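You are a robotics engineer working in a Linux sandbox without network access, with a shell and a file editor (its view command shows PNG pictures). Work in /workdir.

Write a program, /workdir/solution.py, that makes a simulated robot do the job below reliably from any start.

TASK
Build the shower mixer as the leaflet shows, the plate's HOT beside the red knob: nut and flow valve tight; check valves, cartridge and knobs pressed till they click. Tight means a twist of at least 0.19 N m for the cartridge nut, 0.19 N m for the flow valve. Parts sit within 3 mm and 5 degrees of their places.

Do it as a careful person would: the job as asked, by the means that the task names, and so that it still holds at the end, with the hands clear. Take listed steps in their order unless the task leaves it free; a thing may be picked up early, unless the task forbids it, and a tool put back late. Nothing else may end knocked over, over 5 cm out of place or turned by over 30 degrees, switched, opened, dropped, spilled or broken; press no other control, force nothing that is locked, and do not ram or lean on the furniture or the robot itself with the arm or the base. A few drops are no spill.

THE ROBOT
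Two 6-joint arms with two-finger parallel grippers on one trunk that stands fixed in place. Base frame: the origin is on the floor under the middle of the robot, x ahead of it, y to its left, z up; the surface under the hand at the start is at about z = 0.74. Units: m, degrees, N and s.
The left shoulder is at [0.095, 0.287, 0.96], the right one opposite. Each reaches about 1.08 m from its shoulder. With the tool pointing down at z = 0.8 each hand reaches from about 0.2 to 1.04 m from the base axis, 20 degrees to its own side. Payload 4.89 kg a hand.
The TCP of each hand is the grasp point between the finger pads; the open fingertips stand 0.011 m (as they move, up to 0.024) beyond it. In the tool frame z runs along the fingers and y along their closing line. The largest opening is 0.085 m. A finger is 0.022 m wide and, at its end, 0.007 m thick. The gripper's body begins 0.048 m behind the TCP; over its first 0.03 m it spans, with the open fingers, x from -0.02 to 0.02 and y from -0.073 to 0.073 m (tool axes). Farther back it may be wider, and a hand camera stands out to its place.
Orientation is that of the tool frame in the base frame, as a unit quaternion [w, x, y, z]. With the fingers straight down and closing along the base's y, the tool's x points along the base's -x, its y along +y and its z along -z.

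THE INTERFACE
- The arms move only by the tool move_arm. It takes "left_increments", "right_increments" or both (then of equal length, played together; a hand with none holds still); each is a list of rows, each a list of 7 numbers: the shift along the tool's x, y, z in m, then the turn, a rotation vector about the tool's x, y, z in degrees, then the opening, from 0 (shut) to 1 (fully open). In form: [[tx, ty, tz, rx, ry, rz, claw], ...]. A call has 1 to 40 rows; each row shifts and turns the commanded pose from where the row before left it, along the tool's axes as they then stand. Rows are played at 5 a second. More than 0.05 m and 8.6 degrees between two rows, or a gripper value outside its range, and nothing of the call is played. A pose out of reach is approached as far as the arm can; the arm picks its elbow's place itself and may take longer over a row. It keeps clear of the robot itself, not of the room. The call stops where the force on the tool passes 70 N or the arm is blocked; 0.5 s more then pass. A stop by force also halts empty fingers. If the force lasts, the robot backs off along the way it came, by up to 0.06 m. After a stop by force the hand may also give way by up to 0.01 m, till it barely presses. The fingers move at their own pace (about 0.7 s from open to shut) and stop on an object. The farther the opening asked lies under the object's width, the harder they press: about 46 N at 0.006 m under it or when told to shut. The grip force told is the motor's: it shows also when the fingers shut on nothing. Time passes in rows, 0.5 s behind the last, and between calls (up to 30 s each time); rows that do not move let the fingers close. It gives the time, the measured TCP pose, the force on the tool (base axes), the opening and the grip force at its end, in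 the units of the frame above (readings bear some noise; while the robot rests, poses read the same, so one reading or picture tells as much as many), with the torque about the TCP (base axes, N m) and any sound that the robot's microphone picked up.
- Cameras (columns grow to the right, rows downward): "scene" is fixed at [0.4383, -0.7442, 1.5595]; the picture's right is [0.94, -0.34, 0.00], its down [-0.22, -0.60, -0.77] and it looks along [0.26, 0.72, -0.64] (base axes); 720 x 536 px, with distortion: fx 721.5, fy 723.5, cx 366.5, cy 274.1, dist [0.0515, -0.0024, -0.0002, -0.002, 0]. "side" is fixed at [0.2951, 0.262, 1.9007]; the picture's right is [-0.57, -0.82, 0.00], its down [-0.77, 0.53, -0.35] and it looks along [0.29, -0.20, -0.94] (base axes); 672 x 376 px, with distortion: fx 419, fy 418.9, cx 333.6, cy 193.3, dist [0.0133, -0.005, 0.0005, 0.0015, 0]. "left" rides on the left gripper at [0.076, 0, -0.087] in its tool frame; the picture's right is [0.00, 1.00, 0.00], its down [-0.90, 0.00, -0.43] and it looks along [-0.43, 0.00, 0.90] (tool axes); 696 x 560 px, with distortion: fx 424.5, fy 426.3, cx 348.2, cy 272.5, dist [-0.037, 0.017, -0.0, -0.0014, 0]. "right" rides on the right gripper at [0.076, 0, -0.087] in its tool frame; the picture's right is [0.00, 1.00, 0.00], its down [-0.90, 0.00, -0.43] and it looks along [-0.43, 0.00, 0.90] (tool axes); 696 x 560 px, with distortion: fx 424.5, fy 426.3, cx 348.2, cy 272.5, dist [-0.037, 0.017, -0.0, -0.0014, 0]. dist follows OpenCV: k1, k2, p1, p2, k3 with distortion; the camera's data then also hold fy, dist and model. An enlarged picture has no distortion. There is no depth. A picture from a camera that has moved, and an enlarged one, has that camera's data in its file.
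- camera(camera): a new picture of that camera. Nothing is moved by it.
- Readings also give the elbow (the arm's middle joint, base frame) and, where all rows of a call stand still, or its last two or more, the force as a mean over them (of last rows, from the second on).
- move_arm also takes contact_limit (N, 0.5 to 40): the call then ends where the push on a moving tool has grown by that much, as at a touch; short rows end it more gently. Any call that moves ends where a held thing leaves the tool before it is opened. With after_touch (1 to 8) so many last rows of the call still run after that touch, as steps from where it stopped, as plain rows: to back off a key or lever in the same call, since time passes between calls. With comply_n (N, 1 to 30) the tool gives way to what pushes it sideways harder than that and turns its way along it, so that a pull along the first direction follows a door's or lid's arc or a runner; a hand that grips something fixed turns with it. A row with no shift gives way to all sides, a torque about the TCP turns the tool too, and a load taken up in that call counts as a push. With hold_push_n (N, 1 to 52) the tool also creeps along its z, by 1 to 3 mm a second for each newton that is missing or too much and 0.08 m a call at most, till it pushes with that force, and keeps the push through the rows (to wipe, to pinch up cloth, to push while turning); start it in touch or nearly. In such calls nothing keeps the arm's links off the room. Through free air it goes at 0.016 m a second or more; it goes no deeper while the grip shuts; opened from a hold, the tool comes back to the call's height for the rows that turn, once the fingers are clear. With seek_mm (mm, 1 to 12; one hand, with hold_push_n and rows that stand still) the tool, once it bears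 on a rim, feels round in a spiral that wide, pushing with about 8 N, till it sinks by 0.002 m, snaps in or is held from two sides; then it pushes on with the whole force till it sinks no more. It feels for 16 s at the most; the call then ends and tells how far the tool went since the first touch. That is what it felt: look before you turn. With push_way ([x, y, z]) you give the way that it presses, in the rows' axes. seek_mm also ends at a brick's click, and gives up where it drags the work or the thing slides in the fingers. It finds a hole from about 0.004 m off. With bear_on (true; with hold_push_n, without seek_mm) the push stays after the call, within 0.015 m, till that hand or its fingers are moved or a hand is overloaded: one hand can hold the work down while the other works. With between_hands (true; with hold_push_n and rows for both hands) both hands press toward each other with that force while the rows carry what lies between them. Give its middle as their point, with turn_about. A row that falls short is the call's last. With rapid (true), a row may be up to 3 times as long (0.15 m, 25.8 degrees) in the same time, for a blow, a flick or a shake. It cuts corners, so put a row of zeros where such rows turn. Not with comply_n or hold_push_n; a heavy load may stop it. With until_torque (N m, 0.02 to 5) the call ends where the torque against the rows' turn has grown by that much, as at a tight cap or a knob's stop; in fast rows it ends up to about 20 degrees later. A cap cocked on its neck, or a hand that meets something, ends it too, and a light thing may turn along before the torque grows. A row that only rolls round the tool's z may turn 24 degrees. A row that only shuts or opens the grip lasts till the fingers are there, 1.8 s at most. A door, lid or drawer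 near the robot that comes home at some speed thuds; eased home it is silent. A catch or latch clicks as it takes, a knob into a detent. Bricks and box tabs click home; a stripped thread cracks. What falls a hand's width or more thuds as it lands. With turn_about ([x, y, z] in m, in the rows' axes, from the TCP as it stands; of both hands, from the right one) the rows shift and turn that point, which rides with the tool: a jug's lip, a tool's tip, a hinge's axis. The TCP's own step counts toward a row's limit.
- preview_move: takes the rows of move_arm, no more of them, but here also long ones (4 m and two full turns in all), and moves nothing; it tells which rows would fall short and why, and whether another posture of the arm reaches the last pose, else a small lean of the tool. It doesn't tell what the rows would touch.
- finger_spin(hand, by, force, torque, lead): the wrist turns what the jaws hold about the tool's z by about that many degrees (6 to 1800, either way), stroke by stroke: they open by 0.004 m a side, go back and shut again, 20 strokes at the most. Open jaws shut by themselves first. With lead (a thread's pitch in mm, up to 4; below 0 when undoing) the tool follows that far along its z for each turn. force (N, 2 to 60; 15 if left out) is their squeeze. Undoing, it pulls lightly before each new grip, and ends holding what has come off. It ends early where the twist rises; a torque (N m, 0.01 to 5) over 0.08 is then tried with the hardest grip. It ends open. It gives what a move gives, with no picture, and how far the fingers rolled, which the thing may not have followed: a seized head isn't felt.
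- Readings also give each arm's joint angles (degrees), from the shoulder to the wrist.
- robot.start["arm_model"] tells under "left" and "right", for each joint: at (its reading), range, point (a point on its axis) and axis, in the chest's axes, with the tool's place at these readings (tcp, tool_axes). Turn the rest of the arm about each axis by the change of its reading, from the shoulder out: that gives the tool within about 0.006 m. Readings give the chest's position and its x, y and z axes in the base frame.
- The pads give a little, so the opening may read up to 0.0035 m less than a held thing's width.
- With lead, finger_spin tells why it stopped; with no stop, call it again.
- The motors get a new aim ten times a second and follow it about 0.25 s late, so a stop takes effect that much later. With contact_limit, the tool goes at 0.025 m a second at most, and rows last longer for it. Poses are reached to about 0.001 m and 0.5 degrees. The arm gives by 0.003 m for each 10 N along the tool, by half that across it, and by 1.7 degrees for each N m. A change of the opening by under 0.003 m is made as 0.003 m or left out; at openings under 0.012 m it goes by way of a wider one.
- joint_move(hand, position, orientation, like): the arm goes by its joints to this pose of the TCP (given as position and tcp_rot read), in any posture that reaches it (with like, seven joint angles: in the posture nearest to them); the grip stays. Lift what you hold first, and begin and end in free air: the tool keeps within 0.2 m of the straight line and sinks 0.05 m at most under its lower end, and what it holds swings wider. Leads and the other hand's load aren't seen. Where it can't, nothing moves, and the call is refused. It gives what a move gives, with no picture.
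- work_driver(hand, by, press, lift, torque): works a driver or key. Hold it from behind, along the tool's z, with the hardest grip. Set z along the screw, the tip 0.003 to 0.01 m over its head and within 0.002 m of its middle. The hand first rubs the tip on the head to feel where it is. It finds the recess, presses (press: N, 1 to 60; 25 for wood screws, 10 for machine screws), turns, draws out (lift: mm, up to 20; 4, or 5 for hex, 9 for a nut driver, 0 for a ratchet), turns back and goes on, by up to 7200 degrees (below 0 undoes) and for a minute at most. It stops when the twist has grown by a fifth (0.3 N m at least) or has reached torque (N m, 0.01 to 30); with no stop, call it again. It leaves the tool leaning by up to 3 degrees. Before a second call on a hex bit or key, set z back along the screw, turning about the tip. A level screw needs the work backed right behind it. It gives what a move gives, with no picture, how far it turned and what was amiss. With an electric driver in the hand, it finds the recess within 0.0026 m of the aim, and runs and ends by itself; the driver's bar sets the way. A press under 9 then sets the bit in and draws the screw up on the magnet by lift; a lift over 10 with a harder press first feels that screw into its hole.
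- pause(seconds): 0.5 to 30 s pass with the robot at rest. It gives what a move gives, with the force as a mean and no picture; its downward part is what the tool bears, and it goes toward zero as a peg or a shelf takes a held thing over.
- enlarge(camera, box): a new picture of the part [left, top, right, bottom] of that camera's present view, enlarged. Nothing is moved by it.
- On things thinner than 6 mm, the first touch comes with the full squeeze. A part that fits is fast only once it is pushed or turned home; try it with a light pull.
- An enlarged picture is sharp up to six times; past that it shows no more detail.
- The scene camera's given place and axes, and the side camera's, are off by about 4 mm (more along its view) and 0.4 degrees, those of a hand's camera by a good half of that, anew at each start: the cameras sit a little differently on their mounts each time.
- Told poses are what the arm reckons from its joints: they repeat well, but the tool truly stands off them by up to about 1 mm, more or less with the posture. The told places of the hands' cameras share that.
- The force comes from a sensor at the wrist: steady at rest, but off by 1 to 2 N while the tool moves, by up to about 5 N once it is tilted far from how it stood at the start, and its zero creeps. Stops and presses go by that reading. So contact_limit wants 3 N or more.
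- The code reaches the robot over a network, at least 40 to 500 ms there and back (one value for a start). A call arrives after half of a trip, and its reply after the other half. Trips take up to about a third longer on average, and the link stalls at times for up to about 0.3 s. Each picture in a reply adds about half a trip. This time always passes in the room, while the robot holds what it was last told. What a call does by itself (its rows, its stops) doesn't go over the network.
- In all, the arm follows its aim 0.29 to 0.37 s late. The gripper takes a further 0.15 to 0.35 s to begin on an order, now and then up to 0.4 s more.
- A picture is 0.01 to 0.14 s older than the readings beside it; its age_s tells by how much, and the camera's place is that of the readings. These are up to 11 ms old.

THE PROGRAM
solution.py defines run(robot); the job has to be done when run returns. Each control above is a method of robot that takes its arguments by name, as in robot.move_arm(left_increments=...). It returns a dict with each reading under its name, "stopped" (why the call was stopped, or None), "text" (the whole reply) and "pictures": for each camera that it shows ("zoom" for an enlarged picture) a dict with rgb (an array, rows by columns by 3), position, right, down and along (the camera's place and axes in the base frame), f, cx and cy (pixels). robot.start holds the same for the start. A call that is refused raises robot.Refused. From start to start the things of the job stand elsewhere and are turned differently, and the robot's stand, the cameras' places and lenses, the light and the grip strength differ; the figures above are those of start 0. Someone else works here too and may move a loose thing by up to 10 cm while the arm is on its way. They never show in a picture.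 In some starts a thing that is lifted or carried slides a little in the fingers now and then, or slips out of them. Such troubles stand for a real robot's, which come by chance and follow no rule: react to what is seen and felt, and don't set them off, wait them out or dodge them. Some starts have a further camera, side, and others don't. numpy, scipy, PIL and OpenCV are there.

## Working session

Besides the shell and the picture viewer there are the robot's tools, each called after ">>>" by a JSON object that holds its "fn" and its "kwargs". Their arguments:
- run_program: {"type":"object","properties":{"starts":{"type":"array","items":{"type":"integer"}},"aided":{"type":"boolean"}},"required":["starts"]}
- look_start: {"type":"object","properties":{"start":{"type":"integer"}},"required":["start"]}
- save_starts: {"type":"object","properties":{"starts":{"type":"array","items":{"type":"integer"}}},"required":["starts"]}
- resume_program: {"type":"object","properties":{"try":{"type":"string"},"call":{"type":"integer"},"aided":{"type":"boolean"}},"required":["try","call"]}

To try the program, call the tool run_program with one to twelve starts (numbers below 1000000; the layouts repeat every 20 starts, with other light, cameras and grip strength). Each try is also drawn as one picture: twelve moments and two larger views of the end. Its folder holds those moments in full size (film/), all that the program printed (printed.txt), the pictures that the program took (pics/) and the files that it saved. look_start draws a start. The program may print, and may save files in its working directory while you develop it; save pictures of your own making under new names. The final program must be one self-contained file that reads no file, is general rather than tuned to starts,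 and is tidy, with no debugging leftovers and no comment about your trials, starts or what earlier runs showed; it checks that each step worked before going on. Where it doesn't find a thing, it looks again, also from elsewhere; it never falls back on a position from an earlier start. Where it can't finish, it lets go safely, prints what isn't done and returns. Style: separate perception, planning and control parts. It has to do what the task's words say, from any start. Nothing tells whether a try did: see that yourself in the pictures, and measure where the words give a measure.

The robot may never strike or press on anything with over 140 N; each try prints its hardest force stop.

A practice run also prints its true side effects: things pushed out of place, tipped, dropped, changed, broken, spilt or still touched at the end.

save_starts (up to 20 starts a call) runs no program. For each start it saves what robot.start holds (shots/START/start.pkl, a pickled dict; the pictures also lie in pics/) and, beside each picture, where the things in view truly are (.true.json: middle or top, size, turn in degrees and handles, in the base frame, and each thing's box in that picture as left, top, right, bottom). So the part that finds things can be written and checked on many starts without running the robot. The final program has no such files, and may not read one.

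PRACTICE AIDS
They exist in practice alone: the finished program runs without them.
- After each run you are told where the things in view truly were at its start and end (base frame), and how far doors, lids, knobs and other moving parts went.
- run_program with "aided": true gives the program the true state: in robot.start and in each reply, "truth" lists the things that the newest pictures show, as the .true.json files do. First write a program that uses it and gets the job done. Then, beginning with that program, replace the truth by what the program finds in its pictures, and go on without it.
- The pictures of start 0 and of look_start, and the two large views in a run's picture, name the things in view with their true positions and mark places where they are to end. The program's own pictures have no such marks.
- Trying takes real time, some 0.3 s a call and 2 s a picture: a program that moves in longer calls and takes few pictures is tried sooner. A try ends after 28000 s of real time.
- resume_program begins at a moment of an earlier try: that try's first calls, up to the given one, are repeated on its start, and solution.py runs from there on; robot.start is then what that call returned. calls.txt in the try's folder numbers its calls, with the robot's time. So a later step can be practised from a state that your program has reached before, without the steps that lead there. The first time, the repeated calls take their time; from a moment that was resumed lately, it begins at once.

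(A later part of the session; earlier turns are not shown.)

```bash
cd /workdir && sed -n 1,520p solution.py
```

```text
"""Builds the shower mixer: check valves, cartridge, nut, flow valve, sleeves, cover plate and knobs.

Perception fits known shapes to the hand cameras' pictures. Planning chooses grasps, places and routes, and stands
lying parts up. Control inserts each part by feel, and checks it by its click, its twist or a look at its seat.
"""
import collections
import contextlib
import functools
import itertools
from dataclasses import dataclass, replace

import cv2
import numpy as np
from scipy import ndimage, optimize
from scipy.spatial import ConvexHull
from scipy.spatial.transform import Rotation

# ======================================================================================
# Geometry
# ======================================================================================

MM = 1e-3
TABLE = 0.74
EX, EY, EZ = np.eye(3)
TOOL_DOWN = np.diag([-1.0, 1.0, -1.0])


def unit(v):
    v = np.asarray(v, float)
    return v / np.maximum(np.linalg.norm(v, axis=-1, keepdims=True), 1e-12)


def turn(axis, degrees):
    return Rotation.from_rotvec(np.multiply.outer(np.radians(degrees), unit(axis))).as_matrix()


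def rotvec(R):
    return Rotation.from_matrix(R).as_rotvec()


def heading(degrees):
    return np.array([np.cos(np.radians(degrees)), np.sin(np.radians(degrees)), 0.0])


def bearing(v):
    return np.degrees(np.arctan2(v[..., 1], v[..., 0]))


def wrapped(degrees):
    return (degrees + 180) % 360 - 180


def angle_between(a, b):
    return np.degrees(np.arccos(np.clip(unit(a) @ unit(b), -1.0, 1.0)))


def shortest_turn(a, b):
    """The smallest rotation that takes direction a to direction b."""
    axis = np.cross(unit(a), unit(b))
    if np.linalg.norm(axis) < 1e-9:
        axis = np.cross(a, EX if abs(unit(a)[0]) < 0.9 else EY)
    return turn(axis, angle_between(a, b))


class Pose:
    """A rigid placement: rotation R and position p."""

    def __init__(self, p=(0.0, 0.0, 0.0), R=np.eye(3)):
        self.p = np.array(p, float)
        self.R = np.array(R, float)

    def __matmul__(self, other):
        return Pose(self.R @ other.p + self.p, self.R @ other.R)

    def inverse(self):
        return Pose(-self.R.T @ self.p, self.R.T)

    def apply(self, points):
        return np.asarray(points) @ self.R.T + self.p

    def local(self, points):
        return (np.asarray(points) - self.p) @ self.R

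    def shifted(self, by):
        return Pose(self.p + by, self.R)

    def raised(self, by):
        return self.shifted(by * EZ)

    def gap(self, other):
        """Distance (m) and angle (degrees) to another pose."""
        return np.linalg.norm(self.p - other.p), np.degrees(np.linalg.norm(rotvec(self.R.T @ other.R)))

    def turned(self, R, about):
        return Pose(R @ (self.p - about) + about, R @ self.R)

    def twisted(self, twist, about):
        """Shifted by twist[:3] and turned by the rotation vector twist[3:] about a point."""
        return self.turned(Rotation.from_rotvec(twist[3:]).as_matrix(), about).shifted(twist[:3])

    @property
    def axis(self):
        return self.R[:, 2]

    @property
    def yaw(self):
        return bearing(self.R[:, 1]) - 90

    @property
    def tilt(self):
        return angle_between(self.axis, EZ)


def stacked(poses):
    return np.array([pose.p for pose in poses]), np.array([pose.R for pose in poses])


def carried(points, positions, rotations):
    """The points of a moving frame at each of its poses."""
    return points @ rotations.transpose(0, 2, 1) + positions[:, None]


def thinned(points, count):
    return points[np.random.default_rng(0).permutation(len(points))[:count]]


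def ramp(value, start, end):
    return np.clip((value - start) / (end - start), 0, 1)


def orthonormal(M):
    u, _, vt = np.linalg.svd(M)
    return u @ vt


# ======================================================================================
# Shapes of the things (sizes in mm; z along a part's axis, from its foot)
# ======================================================================================

WOOD, BRASS, RED, BLUE, PALE, DARK, STEEL, UNPAINTED = range(8)


def between(start, end, spacing, most=10000):
    """Evenly spread points on a line."""
    start, end = np.array(start, float), np.array(end, float)
    count = int(np.clip(np.linalg.norm(end - start) / spacing + 0.5, 1, most))
    return start + ((np.arange(count) + 0.5) / count)[:, None] * (end - start)


def circle(x, y, radius, height, spacing):
    """Evenly spread points on a level circle, and its tangents there."""
    a = np.linspace(0, 2 * np.pi, int(2 * np.pi * radius / spacing) + 1, endpoint=False)
    return np.c_[x + radius * np.cos(a), y + radius * np.sin(a), 0 * a + height], np.c_[-np.sin(a), np.cos(a), 0 * a]


def box_surface(low, high, spacing):
    """Evenly spread points on the faces of an axis-aligned box."""
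    steps = [np.linspace(a, b, int(np.ceil((b - a) / spacing)) + 1) for a, b in zip(low, high)]
    points = np.stack(np.meshgrid(*steps), -1).reshape(-1, 3)
    return points[(np.isclose(points, low) | np.isclose(points, high)).any(1)]


def box_hides(points, eye, low, high):
    """Whether the sight lines from the points to the eye pass through an axis-aligned box."""
    way = eye - points
    way = np.where(np.abs(way) < 1e-9, 1e-9, way)
    a, b = (low - points) / way, (high - points) / way
    enter, leave = np.minimum(a, b).max(-1), np.maximum(a, b).min(-1)
    return (enter < leave) & (leave > 0) & (enter < 1)


def block(low, high):
    return lambda points: ((points >= low) & (points <= high)).all(1)


def band(inner, outer, low, high, x=0.0, y=0.0):
    def covers(points):
        radius = np.hypot(points[:, 0] - x, points[:, 1] - y)
        return (radius >= inner) & (radius <= outer) & (points[:, 2] >= low) & (points[:, 2] <= high)
    return covers


class Shape:
    """Turned sections and boxes, with their colours and the circles, cylinder walls and lines that show as edges."""

    EDGE_SPACING = 1.1
    SIGHT_STEPS = np.r_[np.arange(0.6, 8, 0.6), np.arange(8, 90, 2.0)]

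    def __init__(self, middle, colour, sections=(), boxes=(), paint=(), circles=(), walls=(), lines=(), grain=1.0):
        self.middle, self.colour, self.walls, self.grain = np.array([0, 0, middle]) * MM, colour, walls, grain * MM
        self.boxes = np.array(boxes, float).reshape(-1, 2, 3)
        self.sections = []
        surface = [box_surface(low, high, grain) for low, high in self.boxes]
        for x, y, outline in sections:
            table = np.zeros((1200, 400), np.uint8)
            cv2.fillPoly(table, [np.round(np.array(outline) * 10 + [0, 10]).astype(np.int32)], 1)
            self.sections.append((x, y, cv2.erode(table, np.ones((5, 5), np.uint8)) > 0))
            for start, end in zip(outline, outline[1:] + outline[:1]):
                surface += [circle(x, y, r, h, grain)[0] for r, h in [start, *between(start, end, grain)]]
        surface = np.vstack(surface)
        self.surface, self.colours = surface * MM, np.full(len(surface), colour)
        for patch_colour, covers in paint:
            self.colours[covers(surface)] = patch_colour
        self.hull = self.surface[ConvexHull(surface).vertices]
        self.radius = np.linalg.norm(self.hull - self.middle, axis=1).max()
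        edges = [circle(*c, self.EDGE_SPACING) for c in circles] + [self._line(*ends) for ends in lines]
        self.fixed_edges = [tuple(map(np.vstack, zip(*edges)))]

    def _line(self, start, end):
        points = between(start, end, 0.7 * self.EDGE_SPACING, 40)
        return points, np.tile(unit(np.subtract(end, start)), (len(points), 1))

    def edges(self, eye):
        """Points and tangents of the edges seen from the eye, in the shape's frame (m)."""
        edges = list(self.fixed_edges)
        for x, y, radius, low, high in self.walls:
            way = eye[:2] / MM - [x, y]
            if np.linalg.norm(way) > 1.5 * radius:
                aside = np.degrees(np.arccos(radius / np.linalg.norm(way)))
                for side in (aside, -aside):
                    foot = np.array([x, y, 0]) + radius * heading(bearing(way) + side)
                    edges.append(self._line(foot + low * EZ, foot + high * EZ))
        points, tangents = map(np.vstack, zip(*edges))
        seen = ~self.hides(points * MM, eye)
        return points[seen] * MM, tangents[seen]

    def hides(self, points, eye):
        """Whether the shape stands between the points and the eye, all in its own frame (m)."""
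        sight = points[:, None] / MM + unit(eye - points)[:, None] * self.SIGHT_STEPS[:, None]
        hidden = np.zeros(len(points), bool)
        for x, y, table in self.sections:
            radius = np.minimum(np.hypot(sight[..., 0] - x, sight[..., 1] - y) * 10 + 0.5, table.shape[1] - 1)
            height = np.clip(sight[..., 2] * 10 + 10.5, 0, table.shape[0] - 1)
            hidden |= table[height.astype(int), radius.astype(int)].any(1)
        for low, high in self.boxes:
            hidden |= box_hides(points / MM, eye / MM, low + 0.25, high - 0.25)
        return hidden


class Group:
    """Shapes at fixed poses in one frame, whose edges are fitted as one."""

    def __init__(self, members):
        self.members = members
        self.middle = members[0][1].apply(members[0][0].middle)

    def edges(self, eye):
        edges = []
        for shape, pose in self.members:
            points, tangents = shape.edges(pose.local(eye))
            points, tangents = pose.apply(points), tangents @ pose.R.T
            for other, other_pose in self.members:
                if other_pose is not pose:
                    seen = ~other.hides(other_pose.local(points), other_pose.local(eye))
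                    points, tangents = points[seen], tangents[seen]
            edges.append((points, tangents))
        return tuple(map(np.vstack, zip(*edges)))


SOCKET_X, BORE_Y = 17.0, 48.0


def body_shape():
    """The mixer's body on its board: x from the blue socket to the red, y toward the cartridge's bore."""
    sections, circles, walls, paint = [], [], [], [(UNPAINTED, block((-60, -110, 0), (60, 110, 19)))]
    for side, colour in ((-1, BLUE), (1, RED)):
        x, y = side * SOCKET_X, side * BORE_Y
        sections += [(x, 0, [(7.3, 40), (7.3, 48.8), (8.5, 50), (10.75, 50), (10.75, 40)]),
                     (0, y, [(13.4, 40), (13.4, 68.5), (14.7, 70), (17.4, 70), (17.4, 47.5), (21.2, 47.5),
                             (22.6, 46.2), (22.6, 40)])]
        circles += [(x, 0, 10.75, 50), (x, 0, 8.5, 50), (x, 0, 10.75, 44.9), (0, y, 13.4, 68.5),
                    (0, y, 22.6, 46.2), (0, y, 22.6, 40), (side * 49, 95, 4, 18.3), (side * 49, -95, 4, 18.3)]
        walls += [(x, 0, 10.75, 45, 50), (0, y, 22.6, 40, 46)]
        paint += [(colour, band(0, 11, 45, 51, x=x)), (DARK, band(0, 14, 39, 62, y=y)),
                  (colour, block((side * 51 - 5, -11, 20), (side * 51 + 5, 11, 41)))]
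    boxes = [((-57, -103.5, 0), (57, 103.5, 18)), ((-30, -78, 18), (30, 78, 40)), ((-55, -10, 18), (55, 10, 40)),
             ((-10, -95, 18), (10, 0, 40))]
    return Shape(45, BRASS, sections, boxes, paint, circles, walls, grain=1.5)


def plate_shape():
    """The cover plate, in the body's axes: its labels lie at -x, COLD and HOT at +y."""
    sections, circles, lines, paint = [], [], [], []
    for side in (-1, 1):
        y = side * BORE_Y
        sections.append((0, y, [(26.05, 3), (26.05, 14), (28.3, 14), (29.4, 13), (29.4, 3)]))
        circles += [(0, y, 26.1, 13.7), (0, y, 28.3, 14), (0, y, 29.4, 13), (0, y, 29.4, 3)]
        lines += [((side * 55, -94, 3), (side * 55, 94, 3)), ((-54, side * 94.7, 3), (54, side * 94.7, 3))]
        lines += [((x, side * 10, 3), (x, side * 86, 3)) for x in (-48, -35)]
        lines += [((-48, side * end, 3), (-35, side * end, 3)) for end in (10, 86)]
        paint.append((UNPAINTED, band(0, 30, 0, 13.5, y=y)))
    paint += [(colour, block((-48, low, 2), (-35, high, 4))) for colour, low, high in
              ((DARK, -86, -10), (RED, 10, 48), (BLUE, 48, 86))]
    return Shape(3, PALE, sections, [((-55, -95, 0), (55, 95, 3))], paint, circles, (), lines, grain=1.5)


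def leaflet_shape():
    """The leaflet's sheet: x out of its back, y along its foot, z up its slope."""
    corners = [(0, -210, 297), (0, -210, 0), (0, 210, 0), (0, 210, 297)]
    return Shape(0, PALE, boxes=[((0, -210, 0), (1, 210, 297))], lines=list(zip(corners, corners[1:])), grain=4.0)


def turned_shape(colour, outline, circles, walls, paint=(), lines=()):
    return Shape(max(h for _, h in outline) / 2, colour, [(0, 0, outline)], (), paint,
                 [(0, 0, *c) for c in circles], [(0, 0, *w) for w in walls], lines)


def stem(foot):
    return [(r, foot + h) for r, h in ((4.4, 0), (4.4, 5), (4.9, 5), (4.9, 18.8), (3.4, 20), (0, 20))]


def check_valve_shape(colour):
    return turned_shape(
        colour, [(0, 0), (5.7, 0), (6.7, 1), (6.7, 22.2), (5.9, 23), (0, 23)],
        [(5.7, 0), (6.7, 1), (6.7, 4.3), (6.7, 5.7), (6.7, 22.2), (5.9, 23), (4.2, 23.2), (1.5, 23.35)],
        [(6.7, 1, 4), (6.7, 6, 22)], [(UNPAINTED, band(0, 4.2, 22.9, 24))])


def cartridge_shape():
    rings = (1.2, 3.75, 5.25, 7, 14, 15.75, 17.25, 19, 26, 28.25, 29.75, 33.4)
    return turned_shape(
        PALE, [(0, 0), (12, 0), (13, 1.2), (13, 33.4), (12.4, 34), (9, 34), (9, 51), (8, 52)] + stem(52),
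        [(12, 0), (9, 34), (9, 51), (8, 52), (4.4, 52), (3.4, 72)] + [(13.03, h) for h in rings],
        [(13.05, 6, 15), (13.05, 18, 27), (9, 35, 51), (4.4, 52.5, 56.5), (4.95, 58, 70)],
        [(BRASS, band(0, 6, 52.2, 73))])


def flow_valve_shape():
    hexagon = []
    for angle in range(0, 360, 60):
        a, b = heading(angle), heading(angle + 60)
        hexagon += [(r * a + h * EZ, r * b + h * EZ) for r, h in ((20, 24), (20, 34.8), (18.8, 36))]
        hexagon.append((20 * a + 24 * EZ, 20 * a + 34.8 * EZ))
    return turned_shape(
        BRASS, [(0, 0), (11.2, 0), (12.2, 1), (12.2, 11), (12.9, 11), (12.9, 24), (17.3, 24), (17.3, 35), (16.3, 36),
                (9, 36), (9, 45), (8, 46)] + stem(46),
        [(11.2, 0), (12.2, 1), (12.2, 2.95), (12.2, 5.05), (12.4, 11), (9, 36), (9, 45), (8, 46), (4.4, 46), (3.4, 66)],
        [(12.2, 5.5, 11), (12.9, 12, 24), (9, 36, 45), (4.4, 46.5, 50.5), (4.95, 52, 64)], (), hexagon)


def nut_shape():
    return turned_shape(
        BRASS, [(18, 1.2), (19, 0), (21.55, 0), (21.55, 3), (22.5, 4), (22.5, 20.75), (21.15, 22), (9.7, 22),
                (9.7, 20), (0, 20), (0, 19), (9.5, 19), (10.7, 18), (17.8, 18)],
        [(21.55, 0), (19, 0), (18, 1.2), (17.7, 18), (10.7, 18), (9.5, 19), (22.5, 20.75), (21.15, 22), (9.7, 21.7)],
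        [(22.45, 4, 18)], [(DARK, band(0, 9.4, 18, 20.1))])


def sleeve_shape():
    return turned_shape(
        STEEL, [(23.2, 0), (28, 0), (28, 33.5), (25.65, 34), (25.65, 57), (24.7, 58), (23.2, 58)],
        [(28, 0.2), (28, 33.55), (25.65, 34.1), (25.65, 57), (24.7, 58), (23.2, 57.7), (23.2, 0.2)],
        [(28, 2, 33), (25.65, 35, 57)], [(UNPAINTED, band(25, 29, 1, 57)), (PALE, band(23.5, 25, 57.9, 59))])


def knob_shape(colour):
    return turned_shape(
        colour, [(0, 1.5), (5.45, 1.5), (7.1, 0), (22, 0), (22, 7.6), (21.4, 7.6), (21.4, 32.1), (19.85, 33.65),
                 (0, 33.65)],
        [(5.45, 1.5), (7.1, 0), (21.3, 0), (21.95, 0), (22, 7.6), (21.4, 32.1), (19.85, 33.65), (16.1, 34), (14.5, 34)],
        [(22, 0, 7.6), (22, 10, 30)],
        [(PALE if colour == DARK else UNPAINTED, band(14.7, 16.0, 33, 35)), (UNPAINTED, band(21.3, 23, 0, 7.6)),
         (DARK, band(0, 5.4, 0, 2))])


BODY, LEAFLET = body_shape(), leaflet_shape()
LEAFLET_LEAN = 27.0
LEAFLET_STAND = Shape(0, PALE, boxes=[((0, -210, 0), (200, 210, 2))], lines=[((0, -210, 0), (0, 210, 0))], grain=4.0)


# ======================================================================================
# The hand (tool frame)
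# ======================================================================================

WIDEST = 0.085
CAMERA_AT, CAMERA_LEAN = np.array([0.076, 0.0, -0.087]), 25.5
WRIST_AT = np.array([0.0, 0.0, -0.242])
PAD_HALF_WIDTH, PAD_LENGTH, PALM_AT = 0.011, 0.0375, -0.048
PALM_BOXES = np.array([((-20, -70, -100), (20, 70, -48)), ((-38, -38, -200), (38, 38, -82)),
                       ((-55, -17, -123), (-30, 17, -86)), ((30, -19, -119), (98, 19, -84))]) * MM


def fingertip(width):
    """How far the fingertips stand beyond the TCP at an opening."""
    return np.interp(width / MM, [0, 14, 30, 45, 56, 70, 85], [24.3, 24.6, 23.6, 21.9, 19.9, 16.3, 11.2]) * MM


def finger_boxes(width):
    """Boxes around the pads, the fingers and their knuckles."""
    half, tip = width / 2 / MM, fingertip(width) / MM
    one = np.array([((-11, half, tip - 37.5), (11, half + 7.5, tip)),
                    ((-11, half, tip - 37.5), (11, half + 13, tip - 6)),
                    ((-14, half + 2, tip - 45), (14, half + 22, tip - 28)),
                    ((-20, half + 2, tip - 80), (20, half + 32, tip - 40))]) * MM
    return np.vstack([one, np.sort(one * [1, -1, 1], 1)])


@functools.lru_cache(None)
def hand_points(width, spacing):
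    fingers = [box_surface(low, high, spacing) for low, high in finger_boxes(width)]
    return np.vstack(fingers + [box_surface(low - 3 * MM, high + 3 * MM, 0.012) for low, high in PALM_BOXES])


def tool_axes(yaw, tilt=0.0):
    """The tool pointing down, tilted toward its heading, with the camera behind it."""
    return turn(EZ, yaw) @ turn(EY, -tilt) @ TOOL_DOWN


def looking_at(target, distance, yaw, pitch):
    """The tool's pose from which its camera looks at the target, pitched from straight down toward the heading."""
    axes = tool_axes(yaw, pitch - CAMERA_LEAN)
    return Pose(target - distance * tool_axes(yaw, pitch)[:, 2] - axes @ CAMERA_AT, axes)


# ======================================================================================
# The parts, in the leaflet's order
# ======================================================================================


@dataclass(frozen=True)
class Grip:
    """A stretch along a part's axis where the fingers can hold it (mm).

    tips is the fingertips' height on the upright part when it is fitted by this grip; spins are the
    turns of the hand about the axis that suit it.
    """
    width: float
    low: float
    high: float
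    tips: float = None
    y: float = 0.0
    spins: tuple = tuple(range(0, 360, 15))


@dataclass(eq=False)
class Part:
    """A part, its seat on the body (mm) and what is known of it.

    clear is the height of its foot above which it is free of its seat; within engaged of the seat it has found
    its way in. rests are the tilts at which it can lie on the table, the usual one first. symmetry is the turn
    after which it looks the same, 0 if it is round. lead is its thread's pitch.
    """
    name: str
    shape: Shape
    seat: tuple
    clear: float
    engaged: int
    grips: tuple
    rests: tuple
    clicks: bool = False
    lead: float = 0.0
    symmetry: float = 0.0
    pose: Pose = None
    last_seen: np.ndarray = None
    fitted: bool = False

    def place(self, pose):
        self.pose = pose
        if pose is not None:
            self.last_seen = pose.apply(self.shape.middle)


def parts_in_order():
    valve, knob = (Grip(13.4, 1, 22, tips=12),), (Grip(44, 1, 32, tips=10),)
    sleeve, sleeve_grips = sleeve_shape(), (Grip(51.3, 35, 57, tips=38), Grip(56, 1, 33))
    hexagon = Grip(40, 24, 35, tips=26, spins=tuple(range(30, 360, 60)))
    cartridge_grips = Grip(18, 35, 51, tips=36), Grip(26, 2, 33), Grip(9.8, 58, 70)
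    flow_valve_grips = hexagon, Grip(18, 37, 45), Grip(25.8, 2, 23), Grip(9.8, 52, 64)
    lengthwise = tuple(end + spin for end in (0, 180) for spin in (-30, -15, 0, 15, 30))
    collars = tuple(Grip(58.8, 4, 13, tips=3.6, y=y, spins=lengthwise) for y in (BORE_Y, -BORE_Y))
    return [
        Part("blue check valve", check_valve_shape(BLUE), (-SOCKET_X, 0, 40), 50, 5, valve, (90, 0, 180), clicks=True),
        Part("red check valve", check_valve_shape(RED), (SOCKET_X, 0, 40), 50, 5, valve, (90, 0, 180), clicks=True),
        Part("cartridge", cartridge_shape(), (0, BORE_Y, 40), 70, 24, cartridge_grips, (90, 0), clicks=True),
        Part("cartridge nut", nut_shape(), (0, BORE_Y, 56), 112, 7, (Grip(45, 1, 20, tips=4),), (0, 90, 180), lead=1.6),
        Part("flow valve", flow_valve_shape(), (0, -BORE_Y, 46), 70, 8, flow_valve_grips, (80, 0),
             lead=1.5, symmetry=60),
        Part("cartridge's sleeve", sleeve, (0, BORE_Y, 40), 112, 3, sleeve_grips, (0, 90, 180)),
        Part("flow valve's sleeve", sleeve, (0, -BORE_Y, 40), 112, 3, sleeve_grips, (0, 90, 180)),
        Part("cover plate", plate_shape(), (0, 0, 74), 112, 3, collars, (0,), symmetry=360),
        Part("red knob", knob_shape(RED), (0, BORE_Y, 96), 112, 7, knob, (0, 90, 180), clicks=True),
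        Part("black knob", knob_shape(DARK), (0, -BORE_Y, 96), 112, 7, knob, (0, 90, 180), clicks=True)]


# ======================================================================================
# Perception: pictures and the fitting of shapes to their edges
# ======================================================================================


class Camera:
    """What is learnt about a hand's camera: its mounting error, its arm's offset and the tint it gives the table."""

    def __init__(self):
        self.correction, self.offset, self.table_tint = Pose(), np.zeros(3), np.zeros(3)

    @property
    def glare(self):
        """From 0, if the table is well exposed, to 1, if it is burnt out."""
        return ramp(np.exp(self.table_tint[2]), 230, 275)


class View:
    """One picture with its camera; occluders are the boxes, each with its frame, that the hand fills."""

    def __init__(self, picture, camera, occluders=()):
        self.rgb = np.asarray(picture["rgb"])
        axes = np.array([picture["right"], picture["down"], picture["along"]], float).T
        self.told = Pose(picture["position"], orthonormal(axes))
        self.camera, self.occluders = camera, occluders
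        self.focal = np.array([picture["f"], picture.get("fy", picture["f"])], float)
        self.centre = np.array([picture["cx"], picture["cy"]], float)
        self.dist = np.array(picture.get("dist", np.zeros(5)), float)
        self.size = np.array(self.rgb.shape[1::-1])
        self.smooth = cv2.GaussianBlur(self.rgb.astype(np.float32), (0, 0), 0.8)

    @property
    def pose(self):
        return self.told.shifted(self.camera.offset) @ self.camera.correction

    def project(self, points, pose=None):
```

```bash
cd /workdir && sed -n 520,900p solution.py
```

```text
    def project(self, points, pose=None):
        q = (pose or self.pose).local(points)
        x, y = np.moveaxis(q[..., :2] / np.maximum(q[..., 2:], 1e-3), -1, 0)
        k1, k2, p1, p2, k3 = self.dist
        r2 = np.minimum(x * x + y * y, 2.0)
        k = 1 + r2 * (k1 + r2 * (k2 + r2 * k3))
        bent = [x * k + 2 * p1 * x * y + p2 * (r2 + 2 * x * x),
                y * k + p1 * (r2 + 2 * y * y) + 2 * p2 * x * y]
        return np.stack(bent, -1) * self.focal + self.centre

    def rays(self, pixels):
        plain = (np.asarray(pixels, float).reshape(-1, 1, 2) - self.centre) / self.focal
        xy = cv2.undistortPoints(plain, np.eye(3), self.dist)[:, 0] if len(plain) else np.zeros((0, 2))
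        return np.c_[xy, np.ones(len(xy))] @ self.pose.R.T

    def on_level(self, pixels, z):
        """Where the rays through the pixels meet the level plane at height z."""
        rays = self.rays(pixels)
        return self.pose.p + rays * (z - self.pose.p[2]) / np.minimum(rays[:, 2:], -1e-3)

    def pixels_per_metre(self, point):
        return self.focal[0] / max(self.pose.local(point)[2], 0.02)

    def sees(self, points, margin=3):
        uv = self.project(points)
        seen = ((uv >= margin) & (uv < self.size - margin)).all(-1)
        for pose, low, high in self.occluders:
            seen &= ~box_hides(pose.local(points), pose.local(self.pose.p), low, high)
        return seen


class EdgeSamples:
    """Points on the edges of a posed shape that a view should show, and how they move with the pose."""

    def __init__(self, view, shape, pose, freedoms, others=()):
        points, tangents = shape.edges(pose.local(view.pose.p))
        points, tangents = pose.apply(points), tangents @ pose.R.T
        seen = view.sees(points)
        for other, other_pose in others:
            seen &= ~other.hides(other_pose.local(points), other_pose.local(view.pose.p))
        points, tangents = points[seen], tangents[seen]
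        self.count = len(points)
        self.uv = view.project(points)
        self.along = unit(view.project(points + 1e-4 * tangents) - self.uv)
        self.across = np.c_[self.along[:, 1], -self.along[:, 0]]
        arms = points - pose.apply(shape.middle)
        moved = [view.project(points + 0.01 * (f[:3] + np.cross(f[3:], arms))) for f in freedoms]
        self.flow = (np.stack(moved, -1) - self.uv[..., None]) / 0.01
        self.jacobian = np.einsum("nd,ndk->nk", self.across, self.flow)


def edge_maps(view, scale, low, high, directions=12):
    """For a shrunk crop of the picture, how clearly each pixel is an edge across each direction."""
    crop = view.rgb[low[1]:high[1], low[0]:high[0]].astype(np.float32)
    size = np.maximum(np.round((high - low) * scale).astype(int), 4)
    small = cv2.GaussianBlur(cv2.resize(crop, tuple(size), interpolation=cv2.INTER_AREA), (0, 0), 0.6)
    gx = cv2.Scharr(small, cv2.CV_32F, 1, 0, scale=1 / 32)
    gy = cv2.Scharr(small, cv2.CV_32F, 0, 1, scale=1 / 32)
    xx, xy, yy = ((a * b).sum(-1)[..., None] for a, b in ((gx, gx), (gx, gy), (gy, gy)))
    angles = np.arange(directions, dtype=np.float32) * np.float32(np.pi / directions)
    c, s = np.cos(angles), np.sin(angles)
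    slope = np.sqrt(np.maximum(xx * c * c + 2 * xy * c * s + yy * s * s, 0))
    clear = np.maximum(slope - np.roll(slope, directions // 2, -1), 0) / (slope + 12)
    return cv2.GaussianBlur(clear, (0, 0), 0.6), size / (high - low)


def search_edges(view, samples, spread, offset, random):
    """Cross-entropy search for the pose step that lays most samples on edges, within about spread px."""
    pick = random.permutation(samples.count)[:350]
    uv, flow, across = samples.uv[pick], samples.flow[pick], samples.across[pick]
    low = np.clip(uv.min(0) - 3 * spread, 0, view.size - 8).astype(int)
    high = np.clip(uv.max(0) + 3 * spread, low + 8, view.size).astype(int)
    maps, scale = edge_maps(view, min(1.0, 2.5 / spread), low, high)
    bins = np.round(np.arctan2(across[:, 1], across[:, 0]) / np.pi * maps.shape[2]).astype(int) % maps.shape[2]
    free = flow.shape[2]
    cov = np.linalg.inv(samples.jacobian.T @ samples.jacobian / samples.count / spread ** 2 + np.eye(free))
    mean = np.zeros(free)
    for tries in (250 * free, 300, 300, 300):
        steps = random.multivariate_normal(mean, cov, tries)
        steps[0] = mean
        at = ((uv + np.tensordot(steps, flow, (1, 2)) - low + 0.5) * scale).astype(int)
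        columns, rows = np.clip(at[..., 0], 0, maps.shape[1] - 1), np.clip(at[..., 1], 0, maps.shape[0] - 1)
        score = maps[rows, columns, bins].mean(1) - 0.003 * ((offset + steps) ** 2).sum(1)
        best = steps[np.argsort(-score)[:16]]
        mean = best[0]
        cov = 0.8 * (best - mean).T @ (best - mean) / len(best) + 0.08 * cov
    return mean


def nearest_edges(view, samples, spread):
    """Distance (px) from each sample to the clearest edge near it, and that edge's clearness."""
    reach = np.ceil(2.5 * spread) + 2
    s = np.arange(-reach, reach + 0.1, 0.5)
    colours = 0
    for aside in (-1.5, 0.0, 1.5):
        at = samples.uv[:, None] + samples.across[:, None] * s[:, None] + aside * samples.along[:, None]
        colours += cv2.remap(view.smooth, at.astype(np.float32), None, cv2.INTER_CUBIC,
                             borderMode=cv2.BORDER_REPLICATE) / 3
    slope = np.linalg.norm(colours[:, 2:] - colours[:, :-2], axis=-1)
    before, at, after, s = slope[:, :-2], slope[:, 1:-1], slope[:, 2:], s[2:-2]
    clear = np.where((at >= before) & (at > after), at ** 2 / (at ** 2 + 50), 0)
    row, k = np.arange(len(at)), (clear * np.exp(-0.5 * (s / spread) ** 2)).argmax(1)
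    bend = np.minimum(before[row, k] - 2 * at[row, k] + after[row, k], -1e-6)
    return s[k] + np.clip(0.25 * (before[row, k] - after[row, k]) / bend, -0.5, 0.5), clear[row, k]


def fit_shape(view, shape, pose, freedoms, others=()):
    """Move a shape along its freedoms (twists of the size of their uncertainty) onto the picture's edges.

    Returns the pose and the share of the shape's edges that the picture confirms.
    """
    freedoms = np.array(freedoms, float)
    random = np.random.default_rng(0)
    offset = np.zeros(len(freedoms))
    samples = EdgeSamples(view, shape, pose, freedoms, others)
    if samples.count < 25:
        return pose, 0.0
    fine = max(1.0, 0.12 * MM * view.pixels_per_metre(pose.apply(shape.middle)))
    spread = np.sqrt((samples.jacobian ** 2).sum(1).mean())
    coarse = spread / 2.0 ** np.arange(8)
    stages = [(True, s) for s in coarse[coarse > 1.3 * fine]] + [(False, k * fine) for k in (2, 1.4, 1, 1)]
    for searching, spread in stages:
        if searching:
            step = search_edges(view, samples, spread, offset, random)
        else:
            gaps, clear = nearest_edges(view, samples, spread)
            step = np.zeros(len(freedoms))
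            for _ in range(5):
                weight = clear / (1 + ((gaps - samples.jacobian @ step) / (0.8 * spread)) ** 2) ** 2
                weighted = samples.jacobian.T * weight
                prior = 2 * fine ** 2
                step = np.linalg.solve(weighted @ samples.jacobian + prior * np.eye(len(step)),
                                       weighted @ gaps - prior * offset)
        offset += step
        pose = pose.twisted(step @ freedoms, pose.apply(shape.middle))
        samples = EdgeSamples(view, shape, pose, freedoms, others)
        if samples.count < 25:
            return pose, 0.0
    gaps, clear = nearest_edges(view, samples, fine)
    return pose, float(np.mean(clear * np.exp(-0.5 * (gaps / fine) ** 2)))


def shifts(size, *directions):
    return [np.r_[size * unit(d), 0, 0, 0] for d in directions]


def turns(degrees, *axes):
    return [np.r_[0, 0, 0, np.radians(degrees) * unit(a)] for a in axes]


def calibrate(camera, views, fits):
    """Finds the camera's mounting error from the body's poses as fitted in several views; gives the body's pose."""
    marks = np.array([(0, BORE_Y, 70), (0, -BORE_Y, 70), (SOCKET_X, 0, 50), (-SOCKET_X, 0, 50)]
                     + list(itertools.product((-49, 49), (-95, 95), [18]))) * MM
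    seen = [view.project(fit.apply(marks)) for view, fit in zip(views, fits)]

    def unpack(x):
        return Pose().twisted(x[:6], np.zeros(3)), Pose(x[6:9], turn(EZ, x[9]))

    def misses(x):
        correction, body = unpack(x)
        gaps = [(view.project(body.apply(marks), view.told @ correction) - pixels) / view.pixels_per_metre(body.p)
                for view, pixels in zip(views, seen)]
        return np.concatenate([np.ravel(gaps) / MM, x[:3] / 0.01, x[3:6] / 0.02])

    solution = optimize.least_squares(misses, np.r_[np.zeros(6), fits[0].p, fits[0].yaw], x_scale="jac")
    camera.correction, body = unpack(solution.x)
    return body


# ======================================================================================
# Perception: finding things by their colours and outlines
# ======================================================================================


def tints(rgb, table_tint):
    """Redness, blueness and brightness, on a logarithmic scale.

    Unless a pixel is quite white, an overexposed channel counts as at least as bright as it would be on the table.
    """
    red, green, blue = np.moveaxis(np.log(rgb + 6), -1, 0)
    red_out, green_out, blue_out = np.moveaxis(ramp(rgb, 247, 253), -1, 0)
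    green = green + red_out * green_out * (1 - blue_out) * np.maximum(blue - table_tint[1] - green, 0)
    red = red + red_out * (1 - blue_out) * np.maximum(green + table_tint[0] - red, 0)
    return np.stack([red - green, blue - green, green], -1)


def colour_maps(rgb, table_tint):
    """How well each pixel matches each colour, judged against the table top's tint in that camera."""
    redness, blueness, light = np.moveaxis(tints(rgb, table_tint) - table_tint, -1, 0)
    red = ramp(redness + 0.6 * np.minimum(blueness, 0), 0.25, 0.45)
    blue = ramp(blueness - redness, 0.65, 0.95)
    brass = ramp(0.2 * light - blueness, 0.17, 0.33) * (1 - red)
    plain = 1 - np.max([red, blue, brass], 0)
    dark = ramp(light, -0.7, -1.15) * plain
    pale = ramp(blueness, 0.08, 0.18) * (plain - dark)
    wood = (plain - dark - pale) * ramp(light, -0.75, -0.4)
    return np.stack([wood, brass, red, blue, pale, dark, plain - wood], -1)


def spread_directions(count):
    z = 1 - (2 * np.arange(count) + 1) / count
    a = np.arange(count) * np.pi * (3 - np.sqrt(5))
    return np.c_[np.sqrt(1 - z * z) * np.cos(a), np.sqrt(1 - z * z) * np.sin(a), z]


OUTLOOKS = spread_directions(160)
INSIDE, AROUND, EDGE = slice(0, 70), slice(70, 105), slice(105, 195)


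@functools.lru_cache(None)
def outlook(shape, index):
    """What a shape shows from one direction: points inside it, around it and on its edges, colours, tangents."""
    random = np.random.default_rng(index)
    points = shape.surface - shape.middle
    axes = shortest_turn(EZ, OUTLOOKS[index])
    cell = 1.2 * shape.grain
    flat, depth = points @ axes[:, :2], points @ axes[:, 2]
    corner = flat.min(0) - 8 * cell
    cells = tuple(((flat - corner) / cell).astype(int).T)
    front = np.full(np.max(cells, 1) + 9, -1.0, np.float32)
    np.maximum.at(front, cells, depth)
    filled = ndimage.binary_fill_holes(ndimage.binary_closing(front > -1))
    seen = (depth > ndimage.maximum_filter(front, 2)[cells] - 2 * cell) & (shape.colours != UNPAINTED)
    seen = np.flatnonzero(seen) if seen.any() else np.flatnonzero(shape.colours != UNPAINTED)
    crowd = np.zeros(front.shape)
    np.add.at(crowd, (cells[0][seen], cells[1][seen]), 1)
    weight = np.bincount(shape.colours[seen])[shape.colours[seen]] ** -0.5 / crowd[cells][seen]
    inside = random.choice(seen, INSIDE.stop, p=weight / weight.sum())
    gap, nearest = ndimage.distance_transform_edt(front == -1, return_indices=True)
    ring = np.argwhere(~filled & (gap > 1.5) & (gap < 3.5))
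    ring = ring[random.choice(len(ring), AROUND.stop - AROUND.start)]
    around = np.c_[corner + (ring + 0.5) * cell, front[tuple(nearest[:, ring[:, 0], ring[:, 1]])]] @ axes.T
    edges, tangents = shape.edges(shape.middle + 0.4 * OUTLOOKS[index])
    if len(edges) == 0:
        edges, tangents = shape.middle[None], EZ[None]
    chosen = np.linspace(0, len(edges) - 1, EDGE.stop - EDGE.start).astype(int)
    return np.vstack([points[inside], around, edges[chosen] - shape.middle]), shape.colours[inside], tangents[chosen]


class Evidence:
    """A view's colours and edges at about a pixel a millimetre, without what the hand or known things cover."""

    COLOURS, DIRECTIONS = 7, 12

    def __init__(self, view):
        self.view = view
        scale = min(1.0, 1300 / view.pixels_per_metre(view.on_level(view.size / 2, TABLE)[0]))
        edges, self.scale = edge_maps(view, scale, np.zeros(2, int), view.size, self.DIRECTIONS)
        small = cv2.resize(view.smooth, edges.shape[1::-1], interpolation=cv2.INTER_AREA)
        self.maps = (255 * np.dstack([colour_maps(small, view.camera.table_tint), edges])).astype(np.uint8)
        self.open = np.zeros(self.maps.shape[:2], np.uint8)
        self.open[1:-1, 1:-1] = 1
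        for pose, low, high in view.occluders:
            self._cover(self.open, pose.apply(box_surface(low - MM, high + MM, 0.02)))
        self.free = self.open.copy()

    def _cover(self, mask, points):
        points = points[self.view.pose.local(points)[:, 2] > 0.01]
        if len(points) > 2:
            outline = cv2.convexHull(np.clip(self.view.project(points) * self.scale, -9000, 9000).astype(np.int32))
            cv2.fillConvexPoly(mask, outline, 0)
            cv2.polylines(mask, [outline], True, 0, 4)

    def without(self, things):
        """Leaves out what the things, each a shape and its pose, cover."""
        self.free = self.open.copy()
        for shape, pose in things:
            self._cover(self.free, pose.apply(shape.hull))
        return self

    def cells(self, points):
        at = (self.view.project(points) + 0.5) * self.scale
        return tuple(np.clip(at[..., 1 - k], 0, self.free.shape[k] - 1).astype(int) for k in (0, 1))

    def colour_at(self, points, colour):
        cells = self.cells(points)
        return self.maps[(*cells, colour)] / 255 * self.free[cells]

    def colour_share(self, shape, pose, others):
        """The share of what should show of a posed shape, among others, that has the right colour."""
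        eye = self.view.pose.p
        points, colours, _ = outlook(shape, (OUTLOOKS @ (pose.local(eye) - shape.middle)).argmax())
        points = pose.apply(points[INSIDE] + shape.middle)
        seen = self.free[self.cells(points)] > 0
        for other, other_pose in others:
            seen &= ~other.hides(other_pose.local(points), other_pose.local(eye))
        return self.colour_at(points, colours)[seen].sum() / (seen.sum() + 5)

    def seeds(self, colour, random):
        """Pixels drawn from where the view shows a colour."""
        rows, columns = np.nonzero((self.maps[..., colour] > 150) & (self.free > 0))
        chosen = random.choice(len(rows), 10000) if len(rows) > 10 else np.zeros(0, int)
        return (np.c_[columns[chosen], rows[chosen]] + 0.5) / self.scale - 0.5

    def tally(self, shape, middles, rotations):
        """For many poses of a shape: the support for its inside, surroundings and edges, and their share in sight."""
        camera = self.view.pose
        eyes = np.einsum("nji,nj->ni", rotations, camera.p - middles)
        used, which = np.unique((eyes @ OUTLOOKS.T).argmax(1), return_inverse=True)
        points, colours, tangents = (np.array(a)[which] for a in zip(*(outlook(shape, k) for k in used)))
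        points = carried(points, middles, rotations)
        at, along = camera.local(points[:, EDGE]), tangents @ (camera.R.T @ rotations).transpose(0, 2, 1)
        along = along[..., :2] * at[..., 2:] - at[..., :2] * along[..., 2:]
        across = np.round(np.arctan2(-along[..., 0], along[..., 1]) / np.pi * self.DIRECTIONS).astype(int)
        channels = np.hstack([colours, np.full((len(middles), AROUND.stop - AROUND.start), shape.colour),
                              self.COLOURS + across % self.DIRECTIONS])
        cells = self.cells(points)
        free = self.free[cells]
        values = self.maps[(*cells, channels)] / 255 * free
        return np.array([[a[:, part].mean(1) for part in (INSIDE, AROUND, EDGE)] for a in (values, free)])


def match(evidence, shape, middles, rotations, standing_out=True):
    """How well the views together bear out each of many poses of a shape: about 0.8 for a true one."""
    total = np.zeros((2, 3, len(middles)))
    for one in evidence:
        margin = shape.radius * one.view.focal[0] / np.maximum(one.view.pose.local(middles)[:, 2:], 0.05)
        near = (np.abs(one.view.project(middles) - one.view.size / 2) < one.view.size / 2 + margin).all(1)
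        if near.any():
            total[..., near] += one.tally(shape, middles[near], rotations[near])
    inside, around, edge = total[0] / (total[1] + 0.04)
    return (0.5 * inside - 0.4 * around * standing_out + edge) * np.minimum(total[1].mean(0) / 0.8, 1)


def search(evidence, shape, tilt, allowed, relief=None):
    """The best distinct poses, as (score, pose), of a shape that rests on the table at the tilt.

    Given a relief, the shape lies on that or leans against it instead, at about the tilt.
    """
    random = np.random.default_rng(0)
    level = TABLE - ((shape.hull - shape.middle) @ turn(EY, tilt)[2]).min()
    leeway = 0.0 if relief is None else 1.0

    def scores(middles, rotations):
        if relief is not None:
            middles[:, 2] = np.clip(middles[:, 2], *relief.bears(shape, middles, rotations))
        score = match(evidence, shape, middles, rotations, relief is None or shape.colour != BODY.colour)
        return np.where(allowed(middles, rotations), score, -1)

    pixels = [one.seeds(shape.colour, random) for one in evidence]
    middles = np.vstack([one.view.on_level(at, level + random.uniform(0, 0.1 * leeway, (len(at), 1)))
                         for one, at in zip(evidence, pixels)])
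    if len(middles) == 0:
        return []
    middles[:, :2] += random.normal(0, 0.3 * shape.radius, (len(middles), 2))
    yaws, spins = random.uniform(0, 360, (2, len(middles)))
    rotations = turn(EZ, yaws) @ turn(EY, tilt) @ turn(EZ, leeway * spins)
    valid = allowed(middles, rotations)
    if relief is not None:
        low, high = relief.bears(shape, middles, rotations)
        valid &= (high > level + 3 * MM) & (middles[:, 2] > low - 5 * MM) & (middles[:, 2] < high + 5 * MM)
    chosen = random.permutation(np.flatnonzero(valid))
    chosen = chosen[repeats(np.round(middles[chosen, :2] / shape.radius)) < 200][:4000]
    if len(chosen) == 0:
        return []
    score = scores(middles[chosen], rotations[chosen])
    chosen, score = chosen[np.argsort(-score)], np.sort(score)[::-1]
    niches = np.c_[np.round(middles[chosen, :2] / (2 * shape.radius)), yaws[chosen] // 120]
    chosen = chosen[np.argsort(0.05 * repeats(niches) - score)[:64]]
    for step in np.geomspace(0.25 * shape.radius, 0.5 * MM, 13):
        middles, rotations = np.repeat(middles[chosen], 12, 0), np.repeat(rotations[chosen], 12, 0)
        trial = np.arange(len(middles))[:, None] % 12
        shift, twist = random.normal(0, step, (2, len(middles), 3)) * (trial > 1)
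        middles = middles + shift * [1, 1, leeway]
        twist = 1.5 * twist / shape.radius * [leeway, leeway, 1] + np.pi * EZ * (trial == 1)
        rotations = Rotation.from_rotvec(twist).as_matrix() @ rotations
        score = scores(middles, rotations)
        chosen = np.arange(0, len(middles), 12) + score.reshape(-1, 12).argmax(1)
        chosen = chosen[np.argsort(-score[chosen])][:max(16, int(0.88 * len(chosen)))]
    found = []
    for k in chosen:
        pose = Pose(middles[k], rotations[k]) @ Pose(-shape.middle)
        if not any(alike(shape, pose, other) for _, other in found):
            found.append((score[k], pose))
    return found


def repeats(rows):
    """For each row, how many equal rows come before it."""
    counters = collections.defaultdict(itertools.count)
```

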